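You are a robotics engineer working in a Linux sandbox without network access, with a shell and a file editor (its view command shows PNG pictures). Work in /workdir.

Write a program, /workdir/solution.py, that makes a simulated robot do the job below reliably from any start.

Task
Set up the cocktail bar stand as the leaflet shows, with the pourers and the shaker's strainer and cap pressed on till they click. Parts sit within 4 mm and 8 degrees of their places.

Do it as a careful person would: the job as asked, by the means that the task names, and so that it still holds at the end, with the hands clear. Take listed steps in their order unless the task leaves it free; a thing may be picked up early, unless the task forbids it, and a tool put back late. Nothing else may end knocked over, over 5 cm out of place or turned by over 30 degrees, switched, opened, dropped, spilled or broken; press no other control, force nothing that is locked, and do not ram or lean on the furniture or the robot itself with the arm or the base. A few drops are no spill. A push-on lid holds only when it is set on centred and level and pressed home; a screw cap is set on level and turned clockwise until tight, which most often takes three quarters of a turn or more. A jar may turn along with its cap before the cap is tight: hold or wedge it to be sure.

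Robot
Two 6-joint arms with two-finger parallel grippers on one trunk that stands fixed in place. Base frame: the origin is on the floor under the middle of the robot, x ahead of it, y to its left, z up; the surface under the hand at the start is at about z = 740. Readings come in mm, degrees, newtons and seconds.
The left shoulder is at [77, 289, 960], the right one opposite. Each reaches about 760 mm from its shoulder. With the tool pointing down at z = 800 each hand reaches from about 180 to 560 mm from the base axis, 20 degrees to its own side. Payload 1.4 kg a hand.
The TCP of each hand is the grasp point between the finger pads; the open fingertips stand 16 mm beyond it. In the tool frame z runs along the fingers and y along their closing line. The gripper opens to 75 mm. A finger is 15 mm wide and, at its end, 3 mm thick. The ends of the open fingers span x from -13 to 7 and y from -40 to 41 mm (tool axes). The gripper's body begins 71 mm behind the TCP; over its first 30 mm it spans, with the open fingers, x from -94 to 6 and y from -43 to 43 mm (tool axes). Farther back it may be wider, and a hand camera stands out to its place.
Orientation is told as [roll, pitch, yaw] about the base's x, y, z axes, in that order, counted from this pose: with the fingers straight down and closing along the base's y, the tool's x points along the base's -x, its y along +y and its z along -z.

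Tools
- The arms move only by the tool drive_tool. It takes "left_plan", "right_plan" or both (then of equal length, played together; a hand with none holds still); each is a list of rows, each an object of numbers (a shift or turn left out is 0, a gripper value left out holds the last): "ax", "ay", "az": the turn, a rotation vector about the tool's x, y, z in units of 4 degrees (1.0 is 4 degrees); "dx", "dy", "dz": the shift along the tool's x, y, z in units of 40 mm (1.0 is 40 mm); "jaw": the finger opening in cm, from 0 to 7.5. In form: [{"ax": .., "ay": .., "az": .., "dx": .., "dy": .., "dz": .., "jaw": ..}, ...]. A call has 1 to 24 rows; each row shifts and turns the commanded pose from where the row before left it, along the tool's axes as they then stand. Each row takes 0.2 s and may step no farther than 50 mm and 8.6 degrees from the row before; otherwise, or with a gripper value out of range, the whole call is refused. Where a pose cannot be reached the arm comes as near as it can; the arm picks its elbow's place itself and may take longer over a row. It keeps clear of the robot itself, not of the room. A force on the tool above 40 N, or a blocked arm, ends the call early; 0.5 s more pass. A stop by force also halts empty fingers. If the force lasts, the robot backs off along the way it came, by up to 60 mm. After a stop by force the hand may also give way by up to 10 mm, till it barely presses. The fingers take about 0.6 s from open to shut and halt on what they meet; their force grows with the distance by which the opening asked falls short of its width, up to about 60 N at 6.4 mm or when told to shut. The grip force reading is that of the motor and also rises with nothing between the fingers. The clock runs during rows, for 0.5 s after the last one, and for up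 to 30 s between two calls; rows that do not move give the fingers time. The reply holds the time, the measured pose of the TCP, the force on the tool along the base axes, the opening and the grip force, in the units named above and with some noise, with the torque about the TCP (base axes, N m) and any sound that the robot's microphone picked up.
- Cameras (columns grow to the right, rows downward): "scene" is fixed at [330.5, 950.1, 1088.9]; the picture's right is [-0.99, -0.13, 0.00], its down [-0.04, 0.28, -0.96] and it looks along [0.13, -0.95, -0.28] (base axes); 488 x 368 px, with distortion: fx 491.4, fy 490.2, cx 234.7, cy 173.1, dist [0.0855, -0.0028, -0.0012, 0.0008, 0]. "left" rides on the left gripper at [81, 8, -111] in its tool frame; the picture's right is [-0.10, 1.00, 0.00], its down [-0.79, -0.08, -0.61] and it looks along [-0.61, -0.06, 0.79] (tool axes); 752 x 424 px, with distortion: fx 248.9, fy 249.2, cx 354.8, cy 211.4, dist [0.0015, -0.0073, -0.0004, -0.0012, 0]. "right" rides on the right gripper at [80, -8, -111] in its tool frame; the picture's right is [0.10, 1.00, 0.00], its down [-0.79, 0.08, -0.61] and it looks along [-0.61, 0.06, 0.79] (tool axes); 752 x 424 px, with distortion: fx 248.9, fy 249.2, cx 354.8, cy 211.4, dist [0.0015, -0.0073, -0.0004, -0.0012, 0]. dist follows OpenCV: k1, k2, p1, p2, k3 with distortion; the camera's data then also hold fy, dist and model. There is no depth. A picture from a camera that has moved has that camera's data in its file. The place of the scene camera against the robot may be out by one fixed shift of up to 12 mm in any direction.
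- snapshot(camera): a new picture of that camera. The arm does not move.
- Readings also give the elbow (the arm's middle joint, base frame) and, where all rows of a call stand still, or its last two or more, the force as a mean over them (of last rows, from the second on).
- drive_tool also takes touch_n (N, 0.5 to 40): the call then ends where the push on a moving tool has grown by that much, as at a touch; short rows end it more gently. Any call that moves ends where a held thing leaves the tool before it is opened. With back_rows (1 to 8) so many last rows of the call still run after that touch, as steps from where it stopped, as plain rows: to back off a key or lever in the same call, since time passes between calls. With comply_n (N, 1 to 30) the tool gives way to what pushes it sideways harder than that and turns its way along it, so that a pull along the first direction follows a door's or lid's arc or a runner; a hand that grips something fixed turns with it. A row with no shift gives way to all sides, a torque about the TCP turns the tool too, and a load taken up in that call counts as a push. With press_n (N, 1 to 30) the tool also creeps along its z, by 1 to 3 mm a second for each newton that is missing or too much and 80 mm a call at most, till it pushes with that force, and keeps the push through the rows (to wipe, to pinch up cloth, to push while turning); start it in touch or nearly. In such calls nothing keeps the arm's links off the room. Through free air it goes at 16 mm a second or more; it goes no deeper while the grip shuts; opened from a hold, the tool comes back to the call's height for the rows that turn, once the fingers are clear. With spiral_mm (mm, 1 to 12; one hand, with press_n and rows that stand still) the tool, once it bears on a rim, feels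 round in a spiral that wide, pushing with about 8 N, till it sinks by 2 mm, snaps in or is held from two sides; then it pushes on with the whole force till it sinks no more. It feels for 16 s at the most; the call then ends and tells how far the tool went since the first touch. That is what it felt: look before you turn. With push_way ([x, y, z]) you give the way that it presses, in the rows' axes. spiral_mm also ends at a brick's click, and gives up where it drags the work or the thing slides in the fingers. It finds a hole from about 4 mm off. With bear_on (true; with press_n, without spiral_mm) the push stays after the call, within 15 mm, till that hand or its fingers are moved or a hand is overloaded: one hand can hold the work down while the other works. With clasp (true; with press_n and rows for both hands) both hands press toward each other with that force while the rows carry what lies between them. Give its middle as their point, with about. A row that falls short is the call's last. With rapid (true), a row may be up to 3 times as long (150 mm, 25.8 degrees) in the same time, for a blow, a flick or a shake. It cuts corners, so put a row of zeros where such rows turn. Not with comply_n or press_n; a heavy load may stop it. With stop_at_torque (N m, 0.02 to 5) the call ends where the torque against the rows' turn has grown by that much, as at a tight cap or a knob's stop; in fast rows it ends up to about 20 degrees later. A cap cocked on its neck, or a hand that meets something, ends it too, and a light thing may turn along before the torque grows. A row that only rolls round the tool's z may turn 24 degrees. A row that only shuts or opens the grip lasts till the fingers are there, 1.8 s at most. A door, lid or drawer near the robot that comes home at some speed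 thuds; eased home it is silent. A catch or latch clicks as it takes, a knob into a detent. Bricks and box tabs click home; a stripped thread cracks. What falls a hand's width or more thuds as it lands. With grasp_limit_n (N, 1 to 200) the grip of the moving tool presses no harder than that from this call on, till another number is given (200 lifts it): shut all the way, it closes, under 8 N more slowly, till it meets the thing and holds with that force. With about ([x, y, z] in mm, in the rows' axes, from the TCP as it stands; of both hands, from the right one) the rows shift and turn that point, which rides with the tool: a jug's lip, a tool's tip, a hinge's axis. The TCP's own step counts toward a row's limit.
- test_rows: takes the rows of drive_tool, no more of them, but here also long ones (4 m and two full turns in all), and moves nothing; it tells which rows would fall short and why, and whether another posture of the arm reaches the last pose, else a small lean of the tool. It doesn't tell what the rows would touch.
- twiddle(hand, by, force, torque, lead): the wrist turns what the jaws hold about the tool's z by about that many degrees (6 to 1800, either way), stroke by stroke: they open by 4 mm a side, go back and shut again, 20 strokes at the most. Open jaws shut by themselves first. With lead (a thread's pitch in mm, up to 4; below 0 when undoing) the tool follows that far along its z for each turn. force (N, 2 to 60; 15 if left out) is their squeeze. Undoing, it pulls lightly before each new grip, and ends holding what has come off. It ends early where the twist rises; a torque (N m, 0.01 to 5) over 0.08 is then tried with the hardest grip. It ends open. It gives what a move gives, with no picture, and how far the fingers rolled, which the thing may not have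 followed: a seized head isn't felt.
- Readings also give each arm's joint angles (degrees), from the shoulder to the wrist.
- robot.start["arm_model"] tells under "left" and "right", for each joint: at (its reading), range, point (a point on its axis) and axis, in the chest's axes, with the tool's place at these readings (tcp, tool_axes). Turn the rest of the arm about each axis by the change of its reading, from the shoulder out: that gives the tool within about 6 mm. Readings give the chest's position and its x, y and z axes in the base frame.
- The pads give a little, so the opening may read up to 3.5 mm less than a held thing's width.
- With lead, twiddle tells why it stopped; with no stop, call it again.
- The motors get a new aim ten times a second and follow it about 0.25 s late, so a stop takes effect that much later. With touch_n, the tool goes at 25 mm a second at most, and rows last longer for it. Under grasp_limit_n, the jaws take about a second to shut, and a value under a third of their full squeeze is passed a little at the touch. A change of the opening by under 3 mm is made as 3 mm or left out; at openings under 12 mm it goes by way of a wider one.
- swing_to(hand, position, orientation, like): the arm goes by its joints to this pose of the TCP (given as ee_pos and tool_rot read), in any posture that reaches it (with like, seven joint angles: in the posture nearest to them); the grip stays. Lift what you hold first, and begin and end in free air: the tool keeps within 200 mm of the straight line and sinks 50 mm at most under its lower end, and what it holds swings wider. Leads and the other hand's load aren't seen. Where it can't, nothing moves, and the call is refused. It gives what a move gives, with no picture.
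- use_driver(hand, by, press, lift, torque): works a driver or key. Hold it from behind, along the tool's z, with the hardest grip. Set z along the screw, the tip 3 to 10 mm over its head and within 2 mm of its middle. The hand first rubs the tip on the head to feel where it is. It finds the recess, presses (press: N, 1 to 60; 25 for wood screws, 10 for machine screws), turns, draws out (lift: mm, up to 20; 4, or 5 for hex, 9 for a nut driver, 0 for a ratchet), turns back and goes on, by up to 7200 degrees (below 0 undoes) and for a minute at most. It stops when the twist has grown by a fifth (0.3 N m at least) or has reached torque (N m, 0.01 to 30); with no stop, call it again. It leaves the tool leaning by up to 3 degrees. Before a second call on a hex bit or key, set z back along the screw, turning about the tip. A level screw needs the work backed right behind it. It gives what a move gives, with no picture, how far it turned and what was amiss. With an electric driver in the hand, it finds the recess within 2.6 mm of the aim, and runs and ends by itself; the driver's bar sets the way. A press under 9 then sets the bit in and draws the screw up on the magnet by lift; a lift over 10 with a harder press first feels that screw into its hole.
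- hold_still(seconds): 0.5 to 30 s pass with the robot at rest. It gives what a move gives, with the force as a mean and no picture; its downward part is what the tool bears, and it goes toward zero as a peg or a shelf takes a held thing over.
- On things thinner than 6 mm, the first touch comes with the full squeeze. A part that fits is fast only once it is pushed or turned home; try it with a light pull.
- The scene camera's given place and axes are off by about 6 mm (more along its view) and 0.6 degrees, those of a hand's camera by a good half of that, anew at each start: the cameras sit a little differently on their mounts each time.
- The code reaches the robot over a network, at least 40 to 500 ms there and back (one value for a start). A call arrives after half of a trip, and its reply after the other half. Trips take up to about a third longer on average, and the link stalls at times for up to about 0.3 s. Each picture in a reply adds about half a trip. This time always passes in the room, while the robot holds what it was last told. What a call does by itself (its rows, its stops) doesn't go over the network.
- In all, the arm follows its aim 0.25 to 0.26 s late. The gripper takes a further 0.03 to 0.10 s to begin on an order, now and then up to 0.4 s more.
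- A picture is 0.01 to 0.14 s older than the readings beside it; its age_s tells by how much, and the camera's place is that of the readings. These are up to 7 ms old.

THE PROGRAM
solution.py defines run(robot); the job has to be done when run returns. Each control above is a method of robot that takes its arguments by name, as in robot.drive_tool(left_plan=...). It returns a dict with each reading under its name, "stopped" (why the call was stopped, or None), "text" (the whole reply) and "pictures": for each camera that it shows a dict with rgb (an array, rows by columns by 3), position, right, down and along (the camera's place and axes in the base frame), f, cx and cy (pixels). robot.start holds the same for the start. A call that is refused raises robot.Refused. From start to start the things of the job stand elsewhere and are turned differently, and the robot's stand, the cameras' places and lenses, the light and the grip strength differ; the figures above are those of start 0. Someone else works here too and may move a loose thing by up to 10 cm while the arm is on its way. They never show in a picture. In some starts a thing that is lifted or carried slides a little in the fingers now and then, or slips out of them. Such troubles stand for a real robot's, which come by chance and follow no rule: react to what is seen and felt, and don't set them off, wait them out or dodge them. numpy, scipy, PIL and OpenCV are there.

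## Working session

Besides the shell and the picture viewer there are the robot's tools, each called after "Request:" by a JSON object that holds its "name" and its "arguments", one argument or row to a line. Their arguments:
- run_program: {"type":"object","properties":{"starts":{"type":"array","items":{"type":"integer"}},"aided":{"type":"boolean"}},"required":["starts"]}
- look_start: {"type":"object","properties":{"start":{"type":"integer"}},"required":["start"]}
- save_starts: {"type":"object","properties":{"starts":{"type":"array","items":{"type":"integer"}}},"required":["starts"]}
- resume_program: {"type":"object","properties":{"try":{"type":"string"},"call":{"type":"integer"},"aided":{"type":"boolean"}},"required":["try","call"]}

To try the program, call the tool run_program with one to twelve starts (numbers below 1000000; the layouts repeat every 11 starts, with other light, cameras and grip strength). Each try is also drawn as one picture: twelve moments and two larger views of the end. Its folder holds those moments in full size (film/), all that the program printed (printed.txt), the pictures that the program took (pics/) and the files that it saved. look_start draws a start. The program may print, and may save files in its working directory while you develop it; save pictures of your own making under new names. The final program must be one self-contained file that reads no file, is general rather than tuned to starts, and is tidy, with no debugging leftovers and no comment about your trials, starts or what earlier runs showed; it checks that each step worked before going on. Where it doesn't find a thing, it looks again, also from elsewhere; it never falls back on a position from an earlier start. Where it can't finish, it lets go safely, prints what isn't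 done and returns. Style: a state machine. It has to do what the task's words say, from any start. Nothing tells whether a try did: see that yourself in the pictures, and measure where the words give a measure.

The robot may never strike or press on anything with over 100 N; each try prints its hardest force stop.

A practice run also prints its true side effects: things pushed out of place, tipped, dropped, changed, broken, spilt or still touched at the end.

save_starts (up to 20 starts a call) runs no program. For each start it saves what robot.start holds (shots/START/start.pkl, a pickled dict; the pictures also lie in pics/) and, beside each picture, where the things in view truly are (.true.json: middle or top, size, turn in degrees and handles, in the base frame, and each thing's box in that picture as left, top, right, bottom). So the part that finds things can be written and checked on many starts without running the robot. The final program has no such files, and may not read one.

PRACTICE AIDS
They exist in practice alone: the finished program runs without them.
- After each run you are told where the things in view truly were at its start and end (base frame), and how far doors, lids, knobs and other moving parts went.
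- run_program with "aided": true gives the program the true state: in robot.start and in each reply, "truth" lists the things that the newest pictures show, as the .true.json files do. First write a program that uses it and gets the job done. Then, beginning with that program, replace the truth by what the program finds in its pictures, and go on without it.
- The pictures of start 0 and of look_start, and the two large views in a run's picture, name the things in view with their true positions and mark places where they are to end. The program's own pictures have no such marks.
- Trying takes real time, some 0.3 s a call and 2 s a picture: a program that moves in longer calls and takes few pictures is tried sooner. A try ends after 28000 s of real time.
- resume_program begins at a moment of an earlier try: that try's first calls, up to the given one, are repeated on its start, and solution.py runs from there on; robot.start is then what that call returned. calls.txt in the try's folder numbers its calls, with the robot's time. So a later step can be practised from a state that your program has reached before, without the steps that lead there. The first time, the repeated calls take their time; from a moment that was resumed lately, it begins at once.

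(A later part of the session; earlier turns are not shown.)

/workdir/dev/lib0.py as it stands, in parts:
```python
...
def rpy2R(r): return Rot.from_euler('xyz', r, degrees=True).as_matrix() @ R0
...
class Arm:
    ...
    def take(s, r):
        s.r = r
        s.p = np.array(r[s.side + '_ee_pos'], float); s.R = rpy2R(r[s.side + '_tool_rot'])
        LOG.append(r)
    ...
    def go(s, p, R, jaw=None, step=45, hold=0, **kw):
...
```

```bash
cd /workdir; ls -R runs/003_start4; head -50 runs/003_start4/printed.txt; cat runs/003_start4/calls.txt | cut -c1-200
```

```text
runs/003_start4:
calls.txt
film
film.png
pics
printed.txt
solution.py

runs/003_start4/film:
00_0s.png
01_0s.png
02_5s.png
03_5s.png
04_5s.png
05_5s.png
06_11s.png
07_11s.png
08_11s.png
09_11s.png
10_13s.png
11_13s.png

runs/003_start4/pics:
000_left.json
000_left.png
000_right.json
000_right.png
000_scene.json
000_scene.png
002_left.json
002_left.png
['Refused', 'start']
left go [400  60 990] [  0. -30.   0.] -> [390.9  61.9 990.2] [-0.6, -28.1, -1.7] F [-2.7, 2.4, -1.7] w 75.0 stop None [] clk 1.8 wall 0.91
clock: 1.8
left_ee_pos: [390.9, 61.9, 990.2]
left_tool_rot: [-0.6, -28.1, -1.7]
left_contact_force: [-2.7, 2.4, -1.7]
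left_wrist_torque: [0.02, 0.05, -0.02]
left_width: 75.0
left_gripper_force: 0.0
left_joint angles: [38.9, 16.1, 0.0, 85.0, 55.5, 106.0, 33.7]
left_elbow: [133.0, 241.1, 1214.0]
right_ee_pos: [291.8, -414.6, 958.9]
right_tool_rot: [-0.3, 1.0, -0.5]
right_contact_force: [-0.2, 0.1, 0.6]
right_wrist_torque: [-0.01, -0.01, 0.0]
right_width: 75.0
right_gripper_force: 0.1
right_joint angles: [-22.3, 6.8, 0.0, 102.3, 71.7, 90.7, -21.8]
right_elbow: [107.1, -318.8, 1222.0]
left joints allow a turn about the tool's z of: [160.0, -80.0]
chest position: [-0.1, 0.0, 960.1]
chest axes: [[1.0, 0.0, 0.0], [0.0, 1.0, 0.0], [0.0, 0.0, 1.0]]
taken
left go [520  60 980] [  0. -55.   0.] -> [511.1  57.3 982.2] [-1.4, -53.1, 0.7] F [0.7, -0.4, 1.2] w 75.0 stop None [] clk 3.4 wall 0.73
left go [600  60 960] [  0. -55.   0.] -> [599.1  62.1 966.2] [-1.3, -56.0, 2.3] F [-2.9, 2.2, -0.8] w 75.0 stop None [] clk 4.4 wall 0.50
left go [600 -20 960] [  0. -55.   0.] -> [600.6 -28.9 974.7] [-3.2, -56.8, 0.4] F [-4.9, 2.0, -1.7] w 75.0 stop None [] clk 5.4 wall 0.51
left go [600 -20 900] [  0. -55.   0.] -> [592.9 -20.3 907.6] [1.1, -53.9, -2.1] F [-0.8, -0.7, 0.7] w 75.0 stop None [] clk 6.4 wall 0.74
left go [600  60 900] [  0. -55.   0.] -> [596.5  69.6 883.9] [2.9, -52.7, -0.2] F [4.3, -0.8, 0.2] w 75.0 stop None [] clk 7.4 wall 0.49
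left go [600 130 900] [  0. -55.   0.] -> [600.1 137.  886. ] [1.8, -53.2, 0.6] F [4.5, -0.8, -0.3] w 75.0 stop None [] clk 8.4 wall 0.50
left go [600 130 960] [  0. -55.   0.] -> [607.6 132.  954.4] [-0.6, -56.2, 1.5] F [-1.0, 0.8, -0.7] w 75.0 stop None [] clk 9.4 wall 0.50
left go [400  60 990] [0. 0. 0.] -> [430.7  72.9 988.3] [0.0, -9.2, -0.4] F [-4.2, 2.6, -2.9] w 75.0 stop None [] clk 11.4 wall 0.96
clock: 13.1
left_ee_pos: [428.9, 73.5, 988.1]
left_tool_rot: [0.1, -8.8, -0.3]
left_contact_force: [-3.9, 2.6, -2.4]
left_mean force: [-3.54, 2.25, -1.81]
left_wrist_torque: [0.02, -0.06, -0.02]
left_width: 75.0
left_gripper_force: 0.0
left_joint angles: [30.4, 42.8, 0.0, 42.7, 86.9, 94.4, 29.8]
left_elbow: [232.1, 199.0, 1154.1]
right_ee_pos: [291.8, -414.6, 959.0]
right_tool_rot: [-0.3, 1.0, -0.5]
right_contact_force: [0.7, 0.3, -0.1]
right_mean force: [-0.03, -0.05, 0.22]
right_wrist_torque: [0.0, -0.01, 0.0]
right_width: 75.0
right_gripper_force: 0.1
right_joint angles: [-22.3, 6.8, 0.0, 102.3, 71.7, 90.7, -21.8]
right_elbow: [107.1, -318.8, 1222.0]
1 1.8 s drive_tool
2 1.9 s snapshot
3 3.4 s drive_tool
4 4.4 s drive_tool
5 5.4 s drive_tool
6 6.4 s drive_tool
7 7.4 s drive_tool
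8 8.4 s drive_tool
9 9.4 s drive_tool
10 11.4 s drive_tool
11 13.1 s hold_still
```

View /workdir/runs/003_start4/film.png

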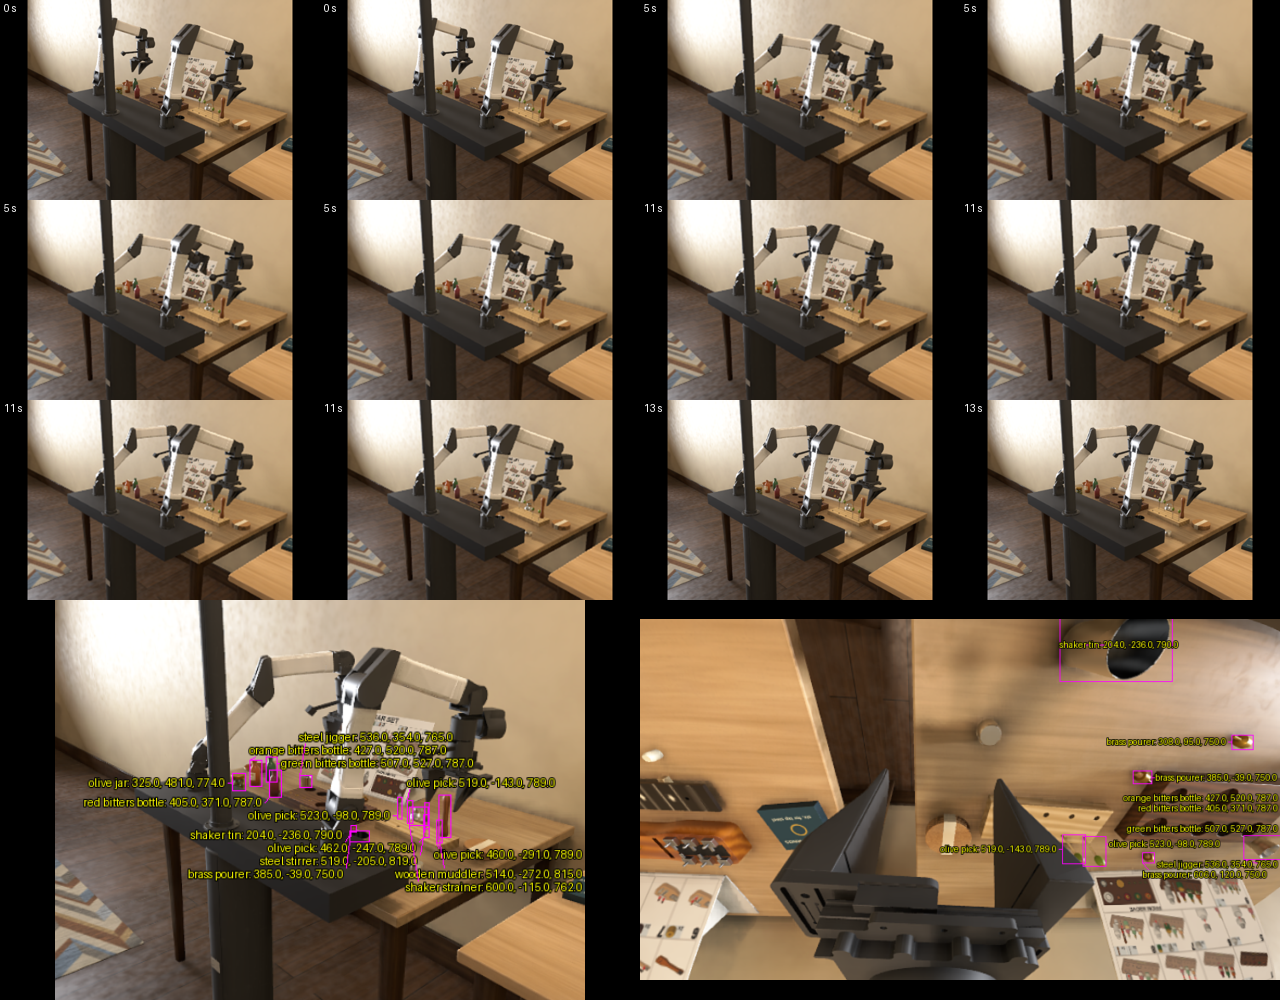

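```bash
cd /workdir; cat > dev/e1.py <<'E'
def run(robot):
    L = Arm(robot, 'left')
    def sn():
        t=time.time(); r = robot.snapshot(camera='left'); L.take(r); print('snap', time.time()-t, r['clock'])
    r = L.go([400, 100, 990], rpy2R([0, -30, 0]))
    r = L.go([560, 170, 960], rpy2R([0, -55, 0])); sn()
    for z in (960, 880):
      for y in ((250, 170, 90) if z==960 else (90,170,250)):
        r = L.go([650 if z==960 else 620, y, z], rpy2R([0, -62, 0])); sn()
    r = L.go([620, 170, 830], rpy2R([0, -55, 0])); sn()
    r = L.go([620, 90, 830], rpy2R([0, -55, 0])); sn()
    r = L.go([560, 130, 960], rpy2R([0, -40, 0]))
    r = L.go([400, 160, 900], rpy2R([0, 0, 0])); sn()
    r = L.go([480, 160, 900], rpy2R([0, 0, 0])); sn()
    r = L.go([500, 160, 860], rpy2R([0, 0, 0])); sn()
E
cat dev/lib0.py dev/e1.py > solution.py
```

```text
(no output)
```

Request:
{"name": "run_program", "arguments": {
  "starts": [4]
}}

```text
start 4: the program crashed; ended at 3 s after 3 calls; force stops 0; side effects: none; picture: runs/004_start4/film.png
truly, at the start (base frame, mm): orange bitters bottle middle [427.0, 520.0, 787.0], turned -104.0 degrees; green bitters bottle middle [507.0, 527.0, 787.0], turned 113.0 degrees; red bitters bottle middle [405.0, 371.0, 787.0], turned 85.0 degrees; olive pick middle [462.0, -247.0, 789.0], turned -93.0 degrees; olive pick middle [460.0, -291.0, 789.0], turned -93.0 degrees; olive pick middle [523.0, -98.0, 789.0], turned -93.0 degrees; olive pick middle [519.0, -143.0, 789.0], turned -93.0 degrees; steel stirrer middle [519.0, -205.0, 819.0], turned -93.0 degrees; wooden muddler middle [514.0, -272.0, 815.0], turned -93.0 degrees; olive jar middle [325.0, 481.0, 774.0], turned -80.0 degrees; steel jigger middle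 [536.0, 354.0, 765.0], turned 171.0 degrees; shaker tin middle [204.0, -236.0, 790.0], turned 161.0 degrees; brass pourer middle [606.0, 120.0, 750.0], turned 52.0 degrees; brass pourer middle [308.0, 95.0, 750.0], turned -106.0 degrees; brass pourer middle [385.0, -39.0, 750.0], turned 66.0 degrees; shaker strainer middle [600.0, -115.0, 762.0], turned -104.0 degrees
truly, at the end (base frame, mm): orange bitters bottle middle [427.0, 520.0, 787.0], turned -104.0 degrees; green bitters bottle middle [507.0, 527.0, 787.0], turned 113.0 degrees; red bitters bottle middle [405.0, 371.0, 787.0], turned 85.0 degrees; olive pick middle [462.0, -247.0, 789.0], turned -93.0 degrees; olive pick middle [460.0, -291.0, 789.0], turned -93.0 degrees; olive pick middle [523.0, -98.0, 789.0], turned -93.0 degrees; olive pick middle [519.0, -143.0, 789.0], turned -93.0 degrees; steel stirrer middle [519.0, -205.0, 819.0], turned -93.0 degrees; wooden muddler middle [514.0, -272.0, 815.0], turned -93.0 degrees; olive jar middle [325.0, 481.0, 774.0], turned -80.0 degrees; steel jigger middle [536.0, 354.0, 765.0], turned 171.0 degrees; shaker tin middle [204.0, -236.0, 790.0], turned 161.0 degrees; brass pourer middle [606.0, 120.0, 750.0], turned 52.0 degrees; brass pourer middle [308.0, 95.0, 750.0], turned -106.0 degrees; brass pourer middle [385.0, -39.0, 750.0], turned 66.0 degrees; shaker strainer middle [600.0, -115.0, 762.0], turned -104.0 degrees
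left go [400 100 990] [  0. -30.   0.] -> [390.5 102.  988.6] [-0.4, -27.9, -2.0] F [-2.3, 2.0, -1.8] w 75.0 stop None [] clk 1.6 wall 0.86
left go [560 170 960] [  0. -55.   0.] -> [552.  172.3 959.9] [0.2, -53.2, 1.2] F [-0.1, 0.1, 1.3] w 75.0 stop None [] clk 3.0 wall 0.74
Traceback (most recent call last):
  File "solution.py", line 42, in run
    r = L.go([560, 170, 960], rpy2R([0, -55, 0])); sn()
                                                   ~~^^
  File "solution.py", line 40, in sn
    t=time.time(); r = robot.snapshot(camera='left'); L.take(r); print('snap', time.time()-t, r['clock'])
                                                      ~~~~~~^^^
  File "solution.py", line 14, in take
    s.p = np.array(r[s.side + '_ee_pos'], float); s.R = rpy2R(r[s.side + '_tool_rot'])
                   ~^^^^^^^^^^^^^^^^^^^^
KeyError: 'left_ee_pos'
```

```bash
cd /workdir; sed -i "s/L.take(r); print('snap', time.time()-t, r\['clock'\])/print('snap', time.time()-t, {k:v for k,v in r.items() if k!='pictures'})/" dev/e1.py; cat dev/lib0.py dev/e1.py > solution.py
```

```text
(no output)
```

Request:
{"name": "run_program", "arguments": {
  "starts": [4]
}}

```text
start 4: the program ran to its end; ended at 18 s after 26 calls; force stops 0; side effects: none; picture: runs/005_start4/film.png
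truly, at the start (base frame, mm): orange bitters bottle middle [427.0, 520.0, 787.0], turned -104.0 degrees; green bitters bottle middle [507.0, 527.0, 787.0], turned 113.0 degrees; red bitters bottle middle [405.0, 371.0, 787.0], turned 85.0 degrees; olive pick middle [462.0, -247.0, 789.0], turned -93.0 degrees; olive pick middle [460.0, -291.0, 789.0], turned -93.0 degrees; olive pick middle [523.0, -98.0, 789.0], turned -93.0 degrees; olive pick middle [519.0, -143.0, 789.0], turned -93.0 degrees; steel stirrer middle [519.0, -205.0, 819.0], turned -93.0 degrees; wooden muddler middle [514.0, -272.0, 815.0], turned -93.0 degrees; olive jar middle [325.0, 481.0, 774.0], turned -80.0 degrees; steel jigger middle [536.0, 354.0, 765.0], turned 171.0 degrees; shaker tin middle [204.0, -236.0, 790.0], turned 161.0 degrees; brass pourer middle [606.0, 120.0, 750.0], turned 52.0 degrees; brass pourer middle [308.0, 95.0, 750.0], turned -106.0 degrees; brass pourer middle [385.0, -39.0, 750.0], turned 66.0 degrees; shaker strainer middle [600.0, -115.0, 762.0], turned -104.0 degrees
truly, at the end (base frame, mm): orange bitters bottle middle [427.0, 520.0, 787.0], turned -104.0 degrees; green bitters bottle middle [507.0, 527.0, 787.0], turned 113.0 degrees; red bitters bottle middle [405.0, 371.0, 787.0], turned 85.0 degrees; olive pick middle [462.0, -247.0, 789.0], turned -93.0 degrees; olive pick middle [460.0, -291.0, 789.0], turned -93.0 degrees; olive pick middle [523.0, -98.0, 789.0], turned -93.0 degrees; olive pick middle [519.0, -143.0, 789.0], turned -93.0 degrees; steel stirrer middle [519.0, -205.0, 819.0], turned -93.0 degrees; wooden muddler middle [514.0, -272.0, 815.0], turned -93.0 degrees; olive jar middle [325.0, 481.0, 774.0], turned -80.0 degrees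; steel jigger middle [536.0, 354.0, 765.0], turned 171.0 degrees; shaker tin middle [204.0, -236.0, 790.0], turned 161.0 degrees; brass pourer middle [606.0, 120.0, 750.0], turned 52.0 degrees; brass pourer middle [308.0, 95.0, 750.0], turned -106.0 degrees; brass pourer middle [385.0, -39.0, 750.0], turned 66.0 degrees; shaker strainer middle [600.0, -115.0, 762.0], turned -104.0 degrees
032745361328125 {'stopped': None, 'text': 'taken', 'taken': ''}
left go [650 250 960] [  0. -62.   0.] -> [643.  257.9 960.3] [0.1, -61.2, 2.0] F [-3.2, 0.7, 0.2] w 75.0 stop None [] clk 4.4 wall 0.73
snap 0.5707211494445801 {'stopped': None, 'text': 'taken', 'taken': ''}
left go [650 170 960] [  0. -62.   0.] -> [649.3 163.5 970.8] [-0.9, -63.5, -1.6] F [-4.5, 0.8, -0.9] w 75.0 stop None [] clk 5.6 wall 0.61
snap 0.8698563575744629 {'stopped': None, 'text': 'taken', 'taken': ''}
left go [650  90 960] [  0. -62.   0.] -> [647.1  80.7 971.4] [-1.8, -63.6, -1.0] F [-5.0, 1.6, -0.3] w 75.0 stop None [] clk 6.8 wall 0.61
snap 0.5887775421142578 {'stopped': None, 'text': 'taken', 'taken': ''}
left go [620  90 880] [  0. -62.   0.] -> [613.5  93.2 880.5] [2.2, -59.7, -2.7] F [0.3, 0.8, 1.0] w 75.0 stop None [] clk 8.0 wall 0.61
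snap 0.5532350540161133 {'stopped': None, 'text': 'taken', 'taken': ''}
left go [620 170 880] [  0. -62.   0.] -> [618.  180.4 859.9] [2.2, -59.3, 0.6] F [4.7, -0.4, -1.4] w 75.0 stop None [] clk 9.1 wall 0.60
snap 0.5530307292938232 {'stopped': None, 'text': 'taken', 'taken': ''}
left go [620 250 880] [  0. -62.   0.] -> [620.8 260.1 865. ] [0.9, -60.1, 1.8] F [4.3, 0.9, -0.9] w 75.0 stop None [] clk 10.3 wall 0.55
snap 0.54380202293396 {'stopped': None, 'text': 'taken', 'taken': ''}
left go [620 170 830] [  0. -55.   0.] -> [618.8 167.9 834.2] [-0.4, -56.0, -1.2] F [-4.1, 0.6, 1.1] w 75.0 stop None [] clk 11.7 wall 0.67
snap 0.7267813682556152 {'stopped': None, 'text': 'taken', 'taken': ''}
left go [620  90 830] [  0. -55.   0.] -> [620.9  79.7 842.6] [-2.3, -56.7, -0.6] F [-4.7, 0.6, 0.5] w 75.0 stop None [] clk 12.9 wall 0.54
snap 0.5803375244140625 {'stopped': None, 'text': 'taken', 'taken': ''}
left go [560 130 960] [  0. -40.   0.] -> [572.3 128.7 953.2] [0.5, -42.2, -0.2] F [0.6, -0.6, -0.3] w 75.0 stop None [] clk 14.5 wall 0.86
left go [400 160 900] [0. 0. 0.] -> [407.9 159.7 898.5] [0.8, -1.6, -0.6] F [2.0, -0.3, 0.3] w 75.0 stop None [] clk 16.1 wall 0.92
snap 0.7039458751678467 {'stopped': None, 'text': 'taken', 'taken': ''}
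left go [480 160 900] [0. 0. 0.] -> [489.4 156.1 903. ] [-0.4, -3.3, 0.7] F [-2.5, 1.0, -0.1] w 75.0 stop None [] clk 17.3 wall 0.59
snap 0.7824785709381104 {'stopped': None, 'text': 'taken', 'taken': ''}
left go [500 160 860] [0. 0. 0.] -> [492.8 160.9 862.4] [0.9, 0.7, 0.3] F [-4.5, 1.5, -2.0] w 75.0 stop None [] clk 18.3 wall 0.49
snap 0.5719394683837891 {'stopped': None, 'text': 'taken', 'taken': ''}
```

```bash
cd /workdir; ls runs/005_start4/pics; cat > dev/m.py <<'E'
import sys,cv2,numpy as np
# m.py out cols scale files...
out,cols,sc=sys.argv[1],int(sys.argv[2]),float(sys.argv[3])
ims=[]
for f in sys.argv[4:]:
    im=cv2.imread(f)
    if 'scene' not in f and ('left' in f or 'right' in f): im=im[::-1,::-1]
    im=cv2.resize(im,None,fx=sc,fy=sc,interpolation=cv2.INTER_CUBIC if sc>1 else cv2.INTER_AREA).copy()
    cv2.putText(im,f.split('/')[-1][:-4],(4,16),0,0.55,(0,255,255),1,cv2.LINE_AA); ims.append(im)
H=max(i.shape[0] for i in ims);W=max(i.shape[1] for i in ims)
ims=[np.pad(i,((0,H-i.shape[0]),(0,W-i.shape[1]),(0,0))) for i in ims]
while len(ims)%cols: ims.append(np.zeros_like(ims[0]))
cv2.imwrite(out,np.vstack([np.hstack(ims[i:i+cols]) for i in range(0,len(ims),cols)]))
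E
python3 dev/m.py v/a.png 3 1 $(ls runs/005_start4/pics/*left.png | tail -12)
```

```text
000_left.json
000_left.png
000_right.json
000_right.png
000_scene.json
000_scene.png
003_left.json
003_left.png
005_left.json
005_left.png
008_left.json
008_left.png
010_left.json
010_left.png
012_left.json
012_left.png
014_left.json
014_left.png
016_left.json
016_left.png
019_left.json
019_left.png
021_left.json
021_left.png
024_left.json
024_left.png
027_left.json
027_left.png
029_left.json
029_left.png
```

View /workdir/v/a.png

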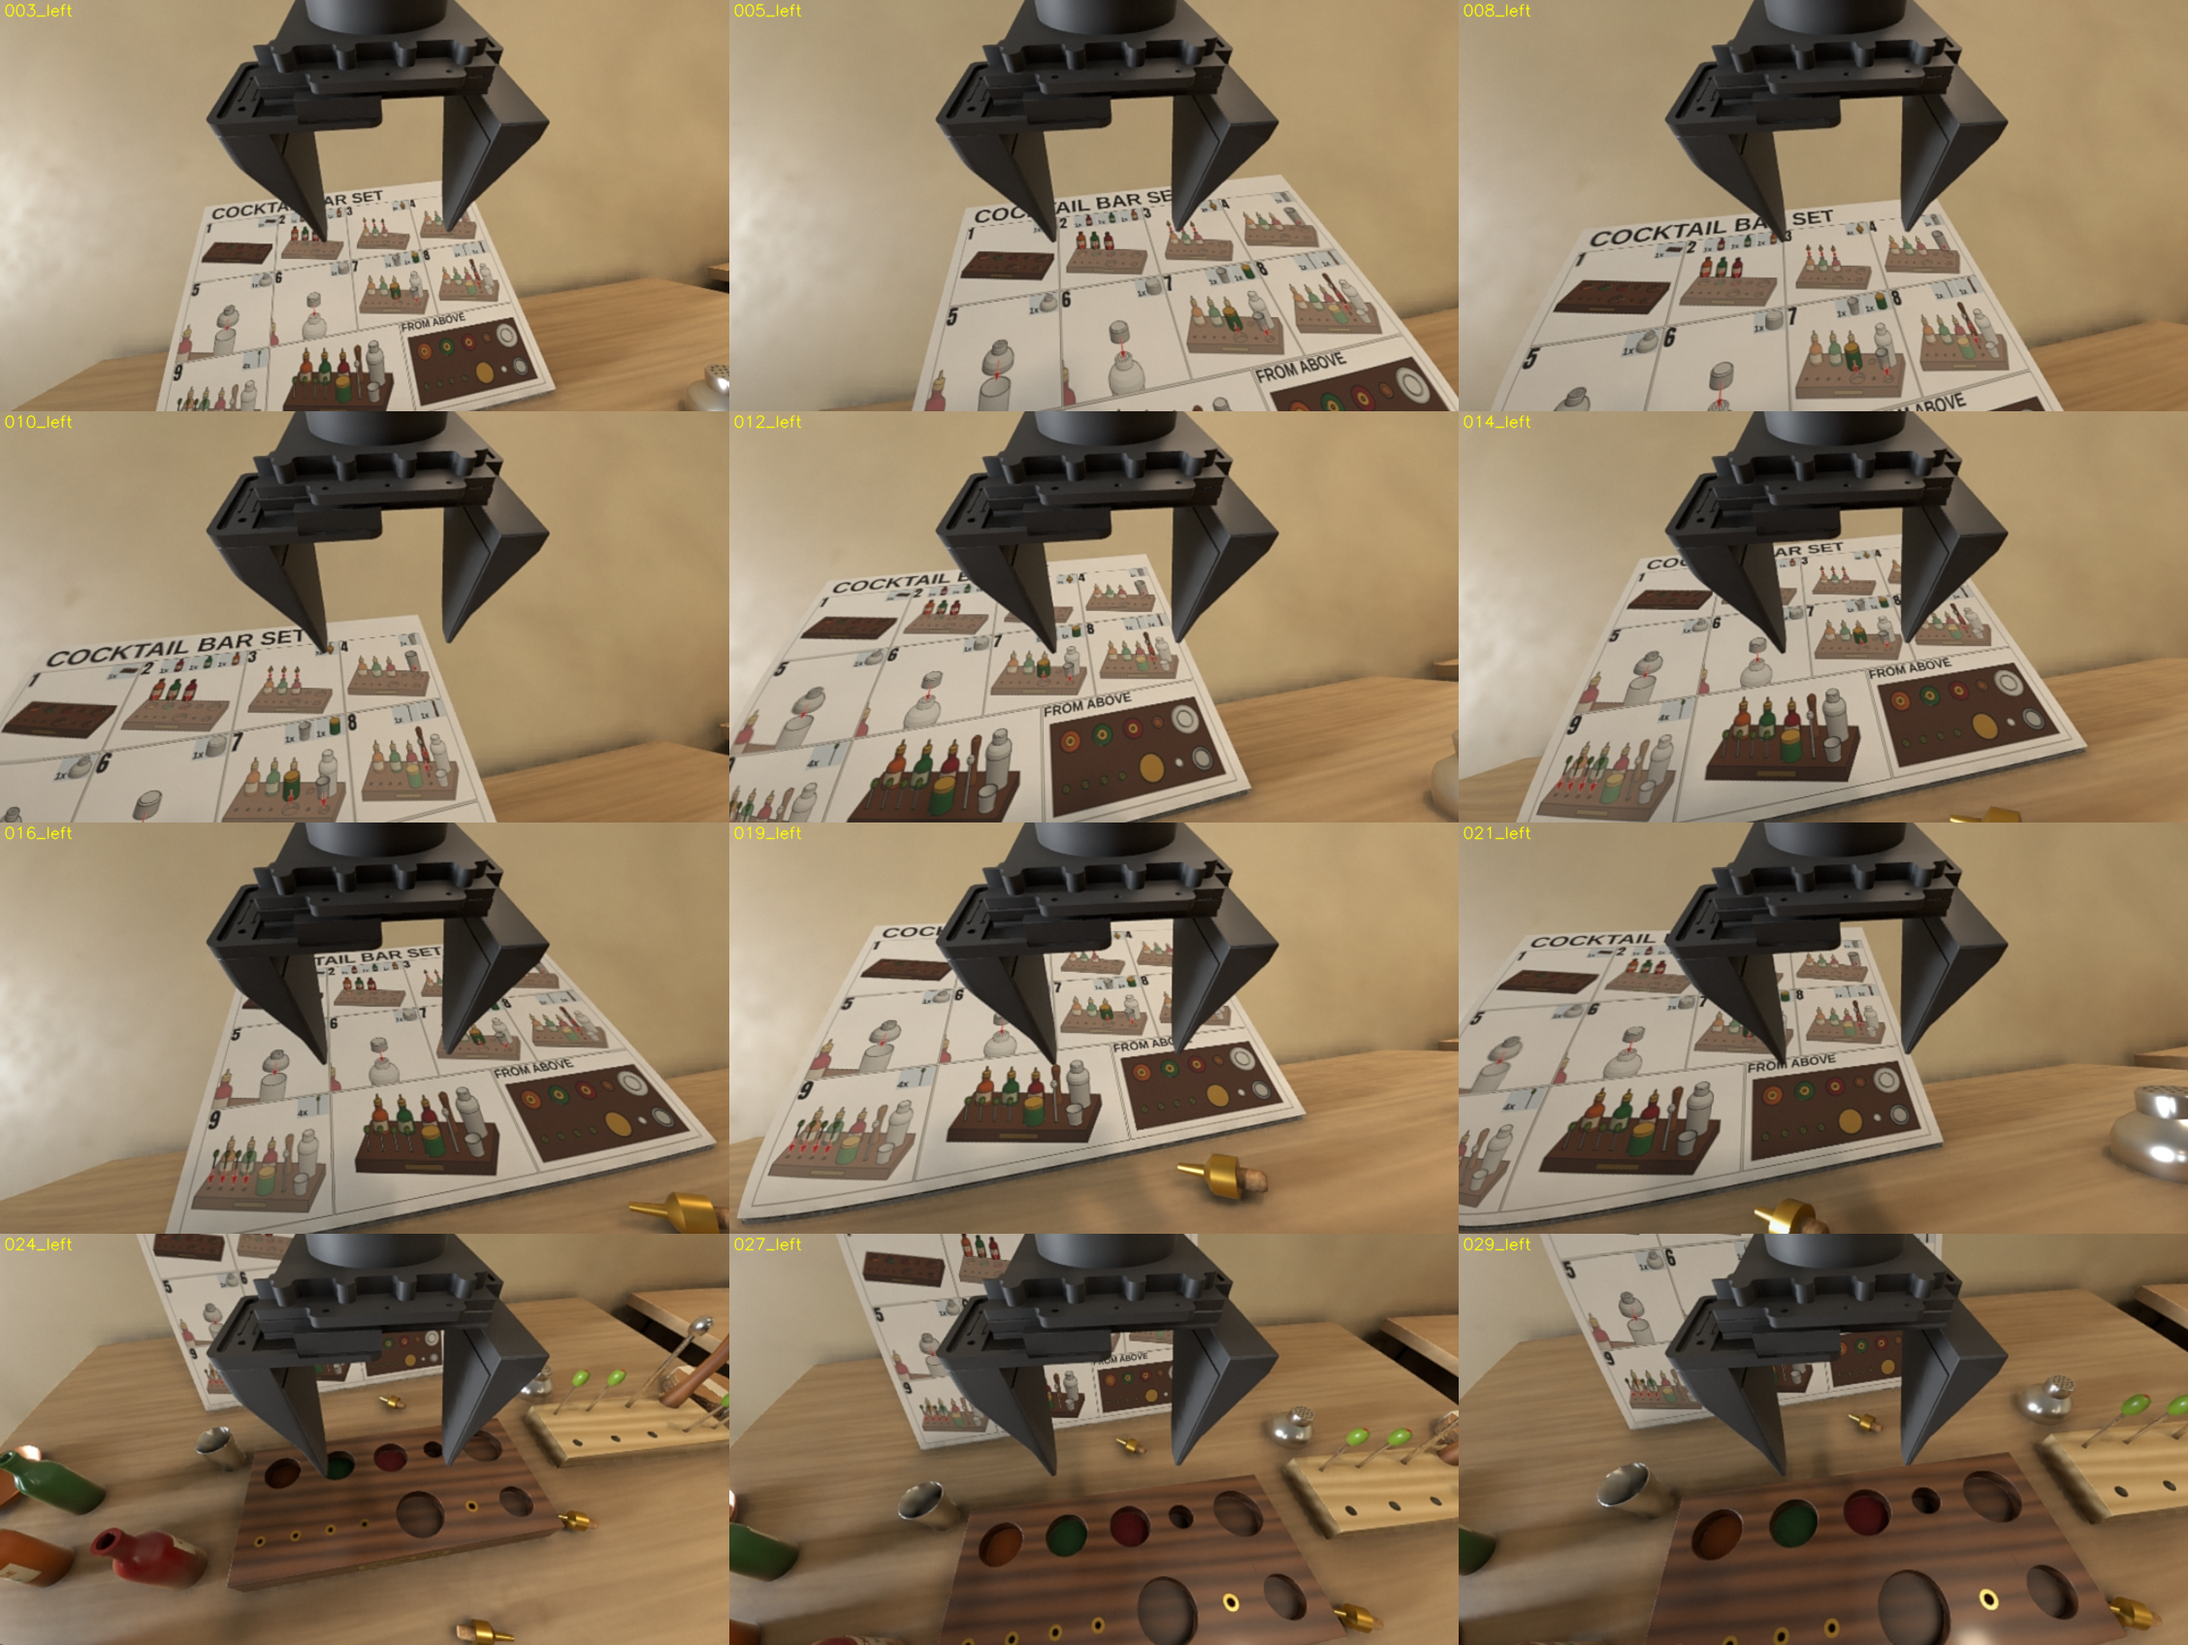

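```bash
cd /workdir; cat > dev/crop.py <<'E'
import sys,cv2,numpy as np
# crop.py out scale  file x0 y0 x1 y1 ... (coords in the upright picture)
out,sc=sys.argv[1],float(sys.argv[2]);a=sys.argv[3:];ims=[]
for i in range(0,len(a),5):
    im=cv2.imread(a[i])
    if 'scene' not in a[i] and ('left' in a[i] or 'right' in a[i]): im=im[::-1,::-1]
    x0,y0,x1,y1=map(int,a[i+1:i+5])
    ims.append(cv2.resize(im[y0:y1,x0:x1],None,fx=sc,fy=sc,interpolation=cv2.INTER_CUBIC))
W=max(i.shape[1] for i in ims)
cv2.imwrite(out,np.vstack([np.pad(i,((0,0),(0,W-i.shape[1]),(0,0))) for i in ims]))
E
P=runs/005_start4/pics; python3 dev/crop.py v/a.png 3.2 $P/016_left.png 170 220 740 424 $P/008_left.png 90 200 640 424
```

```text
(no output)
```

View /workdir/v/a.png

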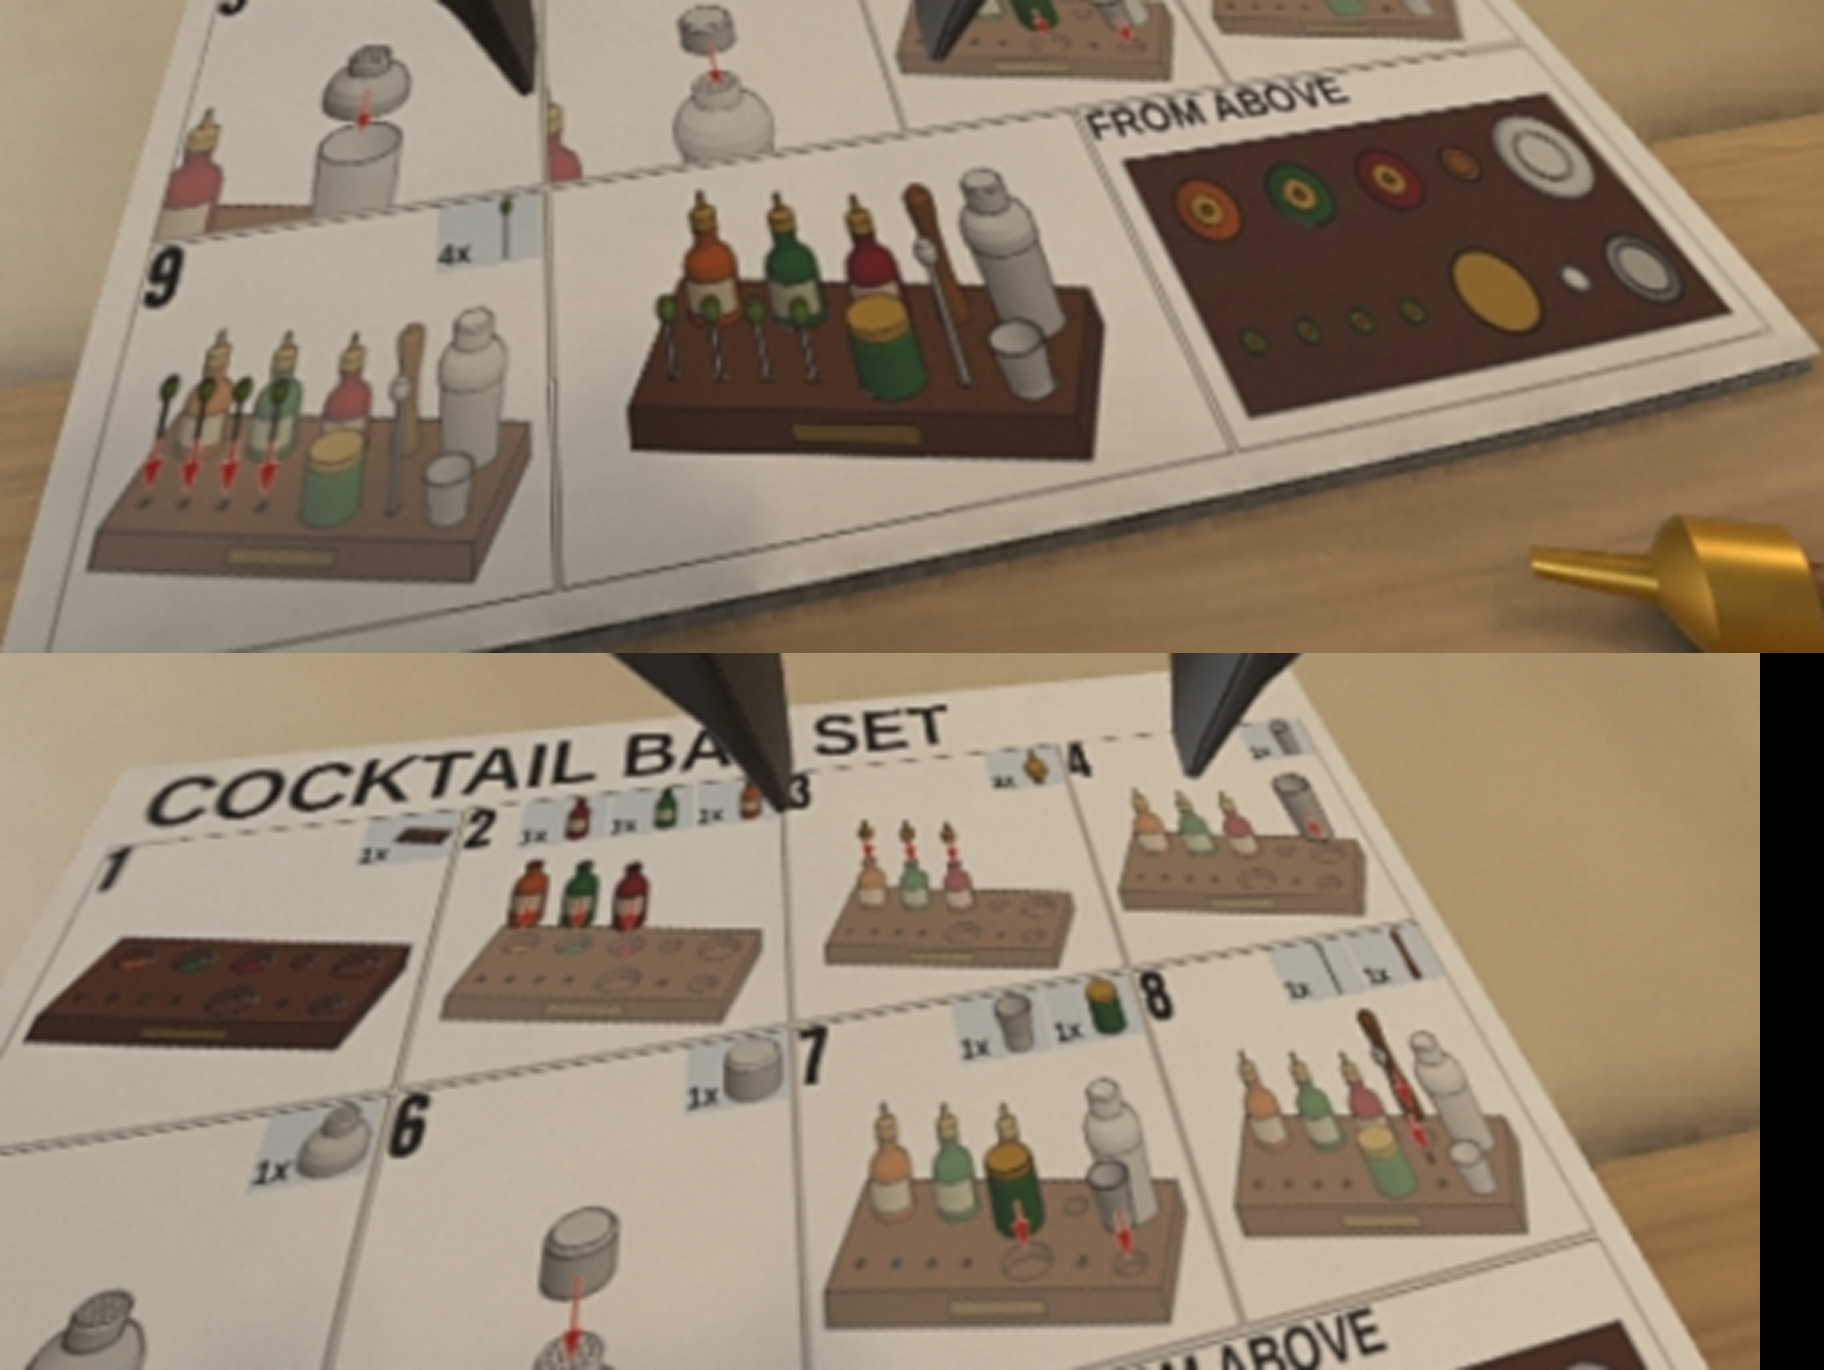

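```bash
cd /workdir; cat > dev/kin0.py <<'E'
import pickle,numpy as np
np.set_printoptions(precision=2,suppress=True,linewidth=160)
for i in (0,3,7):
  s=pickle.load(open(f'shots/{i}/start.pkl','rb'))
  for side in('left','right'):
    m=s['arm_model'][side];P=np.array(m['point']);A=np.array(m['axis']);T=np.array(m['tool_axes']);tcp=np.array(m['tcp'])
    q=np.array(m['at'])
    d=np.cross(A[4],A[5]); 
    az=np.radians(q[0])*A[0][2]; rad=np.array([np.cos(az),np.sin(az),0])
    e=P[3]-P[1]; f=P[4]-P[3]
    print(i,side,'sh',(P[1]-P[0])@rad,'L1',np.linalg.norm(e),np.degrees(np.arctan2(e@rad,e[2]))-q[1],'L2',np.linalg.norm(f),np.degrees(np.arctan2(f@rad,f[2]))-q[1]-q[3],'L3',(P[5]-P[4])@d, np.degrees(np.arctan2(d@rad,d[2]))-q[1]-q[3]-q[4])
    W=P[4]+d*((P[5]-P[4])@d); print('    tcp-W',T@(tcp-W),'P6-W',T@(P[6]-W),'ax',T@A[6], q, 'z.tan',np.degrees(np.arcsin(T[2]@A[1])), 'y.ax5', np.degrees(np.arcsin(T[1]@A[5])), A[5]@rad)
    c=s['pictures'][side]; from scipy.spatial.transform import Rotation as Rot
    print('    cam',T@(c['position']-tcp-[0,0,960]),np.round(T@c['right'],4).tolist(),np.round(T@c['down'],4).tolist(),np.round(T@c['along'],4).tolist(),c['f'],c['fy'],c['cx'],c['cy'],c['dist'].tolist())
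E
python3 dev/kin0.py
cat > dev/truecam.py <<'E'
import numpy as np,cv2,json
from scipy.spatial.transform import Rotation as Rot
from scipy.optimize import least_squares
def proj(c,R,p,X):
    Y=(X-p)@R; x=Y[...,0]/Y[...,2]; y=Y[...,1]/Y[...,2]; r2=x*x+y*y; k1,k2,p1,p2,k3=c['dist']
    g=1+k1*r2+k2*r2*r2
    return np.stack([c['f']*(x*g+2*p1*x*y+p2*(r2+2*x*x))+c['cx'],c['fy']*(y*g+p1*(r2+2*y*y)+2*p2*x*y)+c['cy']],-1)
S=np.array([[a,b,c] for a in(-.5,.5) for b in(-.5,.5) for c in(-.5,.5)])
def corners(t):
    R=Rot.from_euler('z',t['yaw'],degrees=True).as_matrix()
    c=np.array(t['centre'],float); c[2]=np.mean(t['foot_top_z'])
    return (S*t['size'])@R.T+c
def truecam(c,things,verbose=False):
    T=[t for t in things if 'box' in t and t['tilt']<3 and t['box'][0]>20 and t['box'][2]<c['cx']*2+20 and t['box'][1]>0 and t['box'][3]<424]
    if len(T)<3: return None
    X=np.array([corners(t) for t in T]);B=np.array([t['box'] for t in T],float)
    R=np.array([c['right'],c['down'],c['along']]).T;R=Rot.from_matrix(R).as_matrix();p=np.array(c['position'])
    W=np.array([1. if t['tilt']==0 else .4 for t in T])[:,None]
    def f(v):
        u=proj(c,Rot.from_rotvec(v[:3]).as_matrix()@R,p+v[3:],X)
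        return ((np.hstack([u.min(1),u.max(1)])-B)*W).ravel()
    r=least_squares(f,np.zeros(6),x_scale=[.01]*3+[1]*3,loss='soft_l1')
    if verbose:
        for t,e in zip(T,f(r.x).reshape(-1,4)): print('    ',t['name'],e.round(1))
    return Rot.from_rotvec(r.x[:3]).as_matrix()@R,p+r.x[3:],r.x,np.sqrt(np.mean(r.fun**2)),len(T)
if __name__=='__main__':
    np.set_printoptions(precision=2,suppress=True,linewidth=160)
    for i in range(11):
        for cam in('left','right','scene'):
            c=json.load(open(f'shots/{i}/pics/000_{cam}.json'));T=json.load(open(f'shots/{i}/pics/000_{cam}.true.json'))['things']
            o=truecam(c,T,i==0 and cam=='left')
            if o: print(i,cam,np.degrees(o[2][:3]),o[2][3:],'rms %.2f'%o[3],o[4])
E
python3 dev/truecam.py
```

```text
0 left sh 20.002339553014785 L1 263.99054907325757 -0.00455453789927418 L2 252.26416709473423 -13.75630309033616 L3 74.03686031999999 0.004165005624855667
    tcp-W [ 43.98  -0.01 166.29] P6-W [-0.03  0.04 35.26] ax [-0.  0. -1.] [32.11 17.7   0.   87.76 74.49 90.59 31.78] z.tan 0.5886144802630967 y.ax5 -31.786094919448846 1.0000353264134787
    cam [  79.97    7.98 -110.82] [-0.098, 0.9952, -0.0003] [-0.7874, -0.0777, -0.6117] [-0.6088, -0.0597, 0.791] 248.9 249.2 354.8 211.4 [0.0015, -0.0073, -0.0004, -0.0012, 0.0]
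0 right sh 19.999931367551312 L1 264.0422693433762 -0.018687739942380155 L2 252.28487865902702 -13.752428175374448 L3 -73.99896713999999 -180.00555848145117
    tcp-W [ 43.93  -0.04 166.25] P6-W [-0.06  0.02 35.31] ax [-0.  0.  1.] [-37.02   6.01   0.   102.54  72.04  90.18 -36.26] z.tan -0.17564335199129588 y.ax5 36.259021523425005 -0.9999232752819791
    cam [  81.02   -7.47 -109.91] [0.0972, 0.9952, -0.0001] [-0.7874, 0.0767, -0.6116] [-0.6089, 0.0595, 0.7911] 248.9 249.2 354.8 211.4 [0.0015, -0.0073, -0.0004, -0.0012, 0.0]
3 left sh 20.01119725767174 L1 264.0140337179067 -0.006185883370985579 L2 252.29375735439828 -13.755422841468004 L3 74.03383246199998 0.0004777471821171275
    tcp-W [ 44.     0.02 166.29] P6-W [ 0.03  0.01 35.28] ax [ 0. -0. -1.] [44.67 17.43  0.   87.62 74.6  89.44 44.06] z.tan -0.5570280298920164 y.ax5 -44.05829215806917 0.9999361024585682
    cam [  80.66    7.59 -110.7 ] [-0.0997, 0.9951, 0.0005] [-0.7871, -0.0786, -0.6118] [-0.6088, -0.0614, 0.791] 248.9 249.2 354.8 211.4 [0.0015, -0.0073, -0.0004, -0.0012, 0.0]
3 right sh 19.990451482470053 L1 263.9818364963771 0.004764079656184084 L2 252.23810180065976 -13.758897790584257 L3 -73.96028676600001 -180.003444594666
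    tcp-W [ 43.98  -0.02 166.27] P6-W [-0.02 -0.01 35.34] ax [-0. -0.  1.] [-49.18   3.8    0.    94.75  81.23  90.42 -48.62] z.tan -0.4222313178085419 y.ax5 48.62057332378918 -1.0000349643375073
    cam [  79.66   -7.74 -110.11] [0.0951, 0.9954, 0.0008] [-0.7873, 0.0757, -0.6119] [-0.6092, 0.0576, 0.7909] 248.9 249.2 354.8 211.4 [0.0015, -0.0073, -0.0004, -0.0012, 0.0]
7 left sh 20.01723315401218 L1 263.9743548150085 0.001875483755293672 L2 252.24949950396334 -13.766646024824794 L3 73.935147984 -360.0044923447876
    tcp-W [ 44.03   0.04 166.37] P6-W [ 0.1   0.04 35.38] ax [ 0. -0. -1.] [-18.4    6.83   0.    95.71  78.45  90.6  -17.74] z.tan 0.604521796881834 y.ax5 17.737977559964882 0.9998808310051092
    cam [  80.61    7.13 -110.61] [-0.0985, 0.9951, -0.0017] [-0.7871, -0.079, -0.6117] [-0.6089, -0.059, 0.7911] 248.9 249.2 354.8 211.4 [0.0015, -0.0073, -0.0004, -0.0012, 0.0]
7 right sh 19.98124119554513 L1 264.01492382060525 0.000901306937760693 L2 252.27843744561287 -13.74367533171771 L3 -73.94264777000004 -179.9987571432407
    tcp-W [ 44.01  -0.07 166.36] P6-W [-0.01 -0.03 35.36] ax [-0. -0.  1.] [ 5.17 -0.61  0.   99.1  81.44 89.32  4.88] z.tan 0.6780076687387466 y.ax5 -4.883257172677785 -0.9999674094351384
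    cam [  79.82   -7.49 -110.01] [0.0963, 0.9954, -0.0015] [-0.7873, 0.0753, -0.6118] [-0.609, 0.0601, 0.7909] 248.9 249.2 354.8 211.4 [0.0015, -0.0073, -0.0004, -0.0012, 0.0]
     orange bitters bottle [-10.4  -5.3   9.9   5.7]
     red bitters bottle [-10.   -4.8  -0.   10. ]
     olive pick [-0.3 -3.6  6.   1. ]
     olive pick [-0.2 -3.6  6.4  1.3]
     olive pick [-1.2 -3.5  4.8  0.7]
     olive pick [-1.3 -4.2  5.1  1.5]
     steel stirrer [-2.1 -3.3  6.2  0.7]
     wooden muddler [-5.3 -6.8 11.5  2.4]
     steel jigger [-15.5  -7.2   0.1   0.9]
     shaker tin [ 0.3 -7.6 15.8  5.4]
0 left [-1.41  1.81 -0.17] [-0.45  7.98 19.13] rms 6.27 10
0 right [ 3.43  3.72 -4.79] [ 18.52 -26.45  25.67] rms 5.43 6
0 scene [ 1.58  0.87 -0.26] [-1.95 25.21 20.68] rms 3.27 13
1 left [ 1.79 -0.6   1.54] [ -3.12 -10.96  12.96] rms 6.36 11
1 right [ 2.95  5.67 -2.31] [23.78  8.24 19.03] rms 4.83 7
1 scene [ 0.99 -0.23 -0.08] [-5.65 12.39 32.62] rms 4.56 13
2 left [0.08 2.42 2.49] [ 14.15 -16.8   29.65] rms 10.89 9
2 right [-4.07 -4.58 -5.23] [-55.52  35.09  29.31] rms 8.52 8
2 scene [1.08 0.41 0.91] [-15.31  11.63  16.29] rms 3.15 13
3 left [-1.26 -2.51  1.23] [-22.55  -3.12   4.01] rms 6.64 12
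3 right [-1.51 -4.11  0.77] [-32.23  -6.2   -2.17] rms 5.61 5
3 scene [ 1.13 -0.15  0.87] [-48.83  39.05  36.79] rms 5.57 13
4 left [ 1.45  2.03 -2.25] [ 3.51 -7.78 26.38] rms 5.45 9
4 scene [-1.05 -1.18 -2.27] [-126.41    0.5    13.32] rms 4.58 13
5 left [0.5  3.17 5.01] [  7.85 -12.41  25.78] rms 6.24 10
5 right [ 2.39 15.72  1.48] [ 67.18 -53.74  84.28] rms 6.39 5
5 scene [ 2.68  0.63 -0.33] [ 7.01 -3.68 39.94] rms 3.46 13
6 left [ 0.07 11.56 -6.68] [71.29 21.89 61.75] rms 5.53 9
6 right [ 1.27  4.83 -1.54] [18.39 -2.44 53.05] rms 5.14 7
6 scene [2.21 1.21 1.95] [-49.99  11.76  63.07] rms 5.49 13
7 left [2.68 0.39 1.05] [-19.61 -20.34  35.1 ] rms 4.61 9
7 right [-2.31  2.07 -3.47] [12.82  7.61 32.  ] rms 5.99 10
7 scene [ 0.32 -0.14 -1.46] [-33.26  -1.64   9.22] rms 3.85 13
8 left [-2.29  8.02 -1.08] [27.56  2.65 37.98] rms 5.46 9
8 right [-1.52 20.97 -0.76] [104.23   3.34 232.9 ] rms 6.01 4
8 scene [ 0.88  0.24 -0.12] [-1.53 20.54 10.16] rms 2.82 13
9 left [ 1.15  5.81 -2.68] [33.74 -4.48 29.68] rms 7.21 11
9 right [-15.99  16.17   2.04] [120.83  90.91 155.41] rms 4.00 4
9 scene [2.05 0.84 0.63] [ 5.13 11.4  39.12] rms 2.13 13
10 left [ 1.09  5.9  -3.69] [28.92 -0.94 42.38] rms 5.83 12
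10 right [-15.16  13.69  -6.17] [ 47.89 124.69 130.18] rms 9.89 5
10 scene [1.08 0.91 0.6 ] [-26.27  26.43  40.98] rms 2.29 14
```

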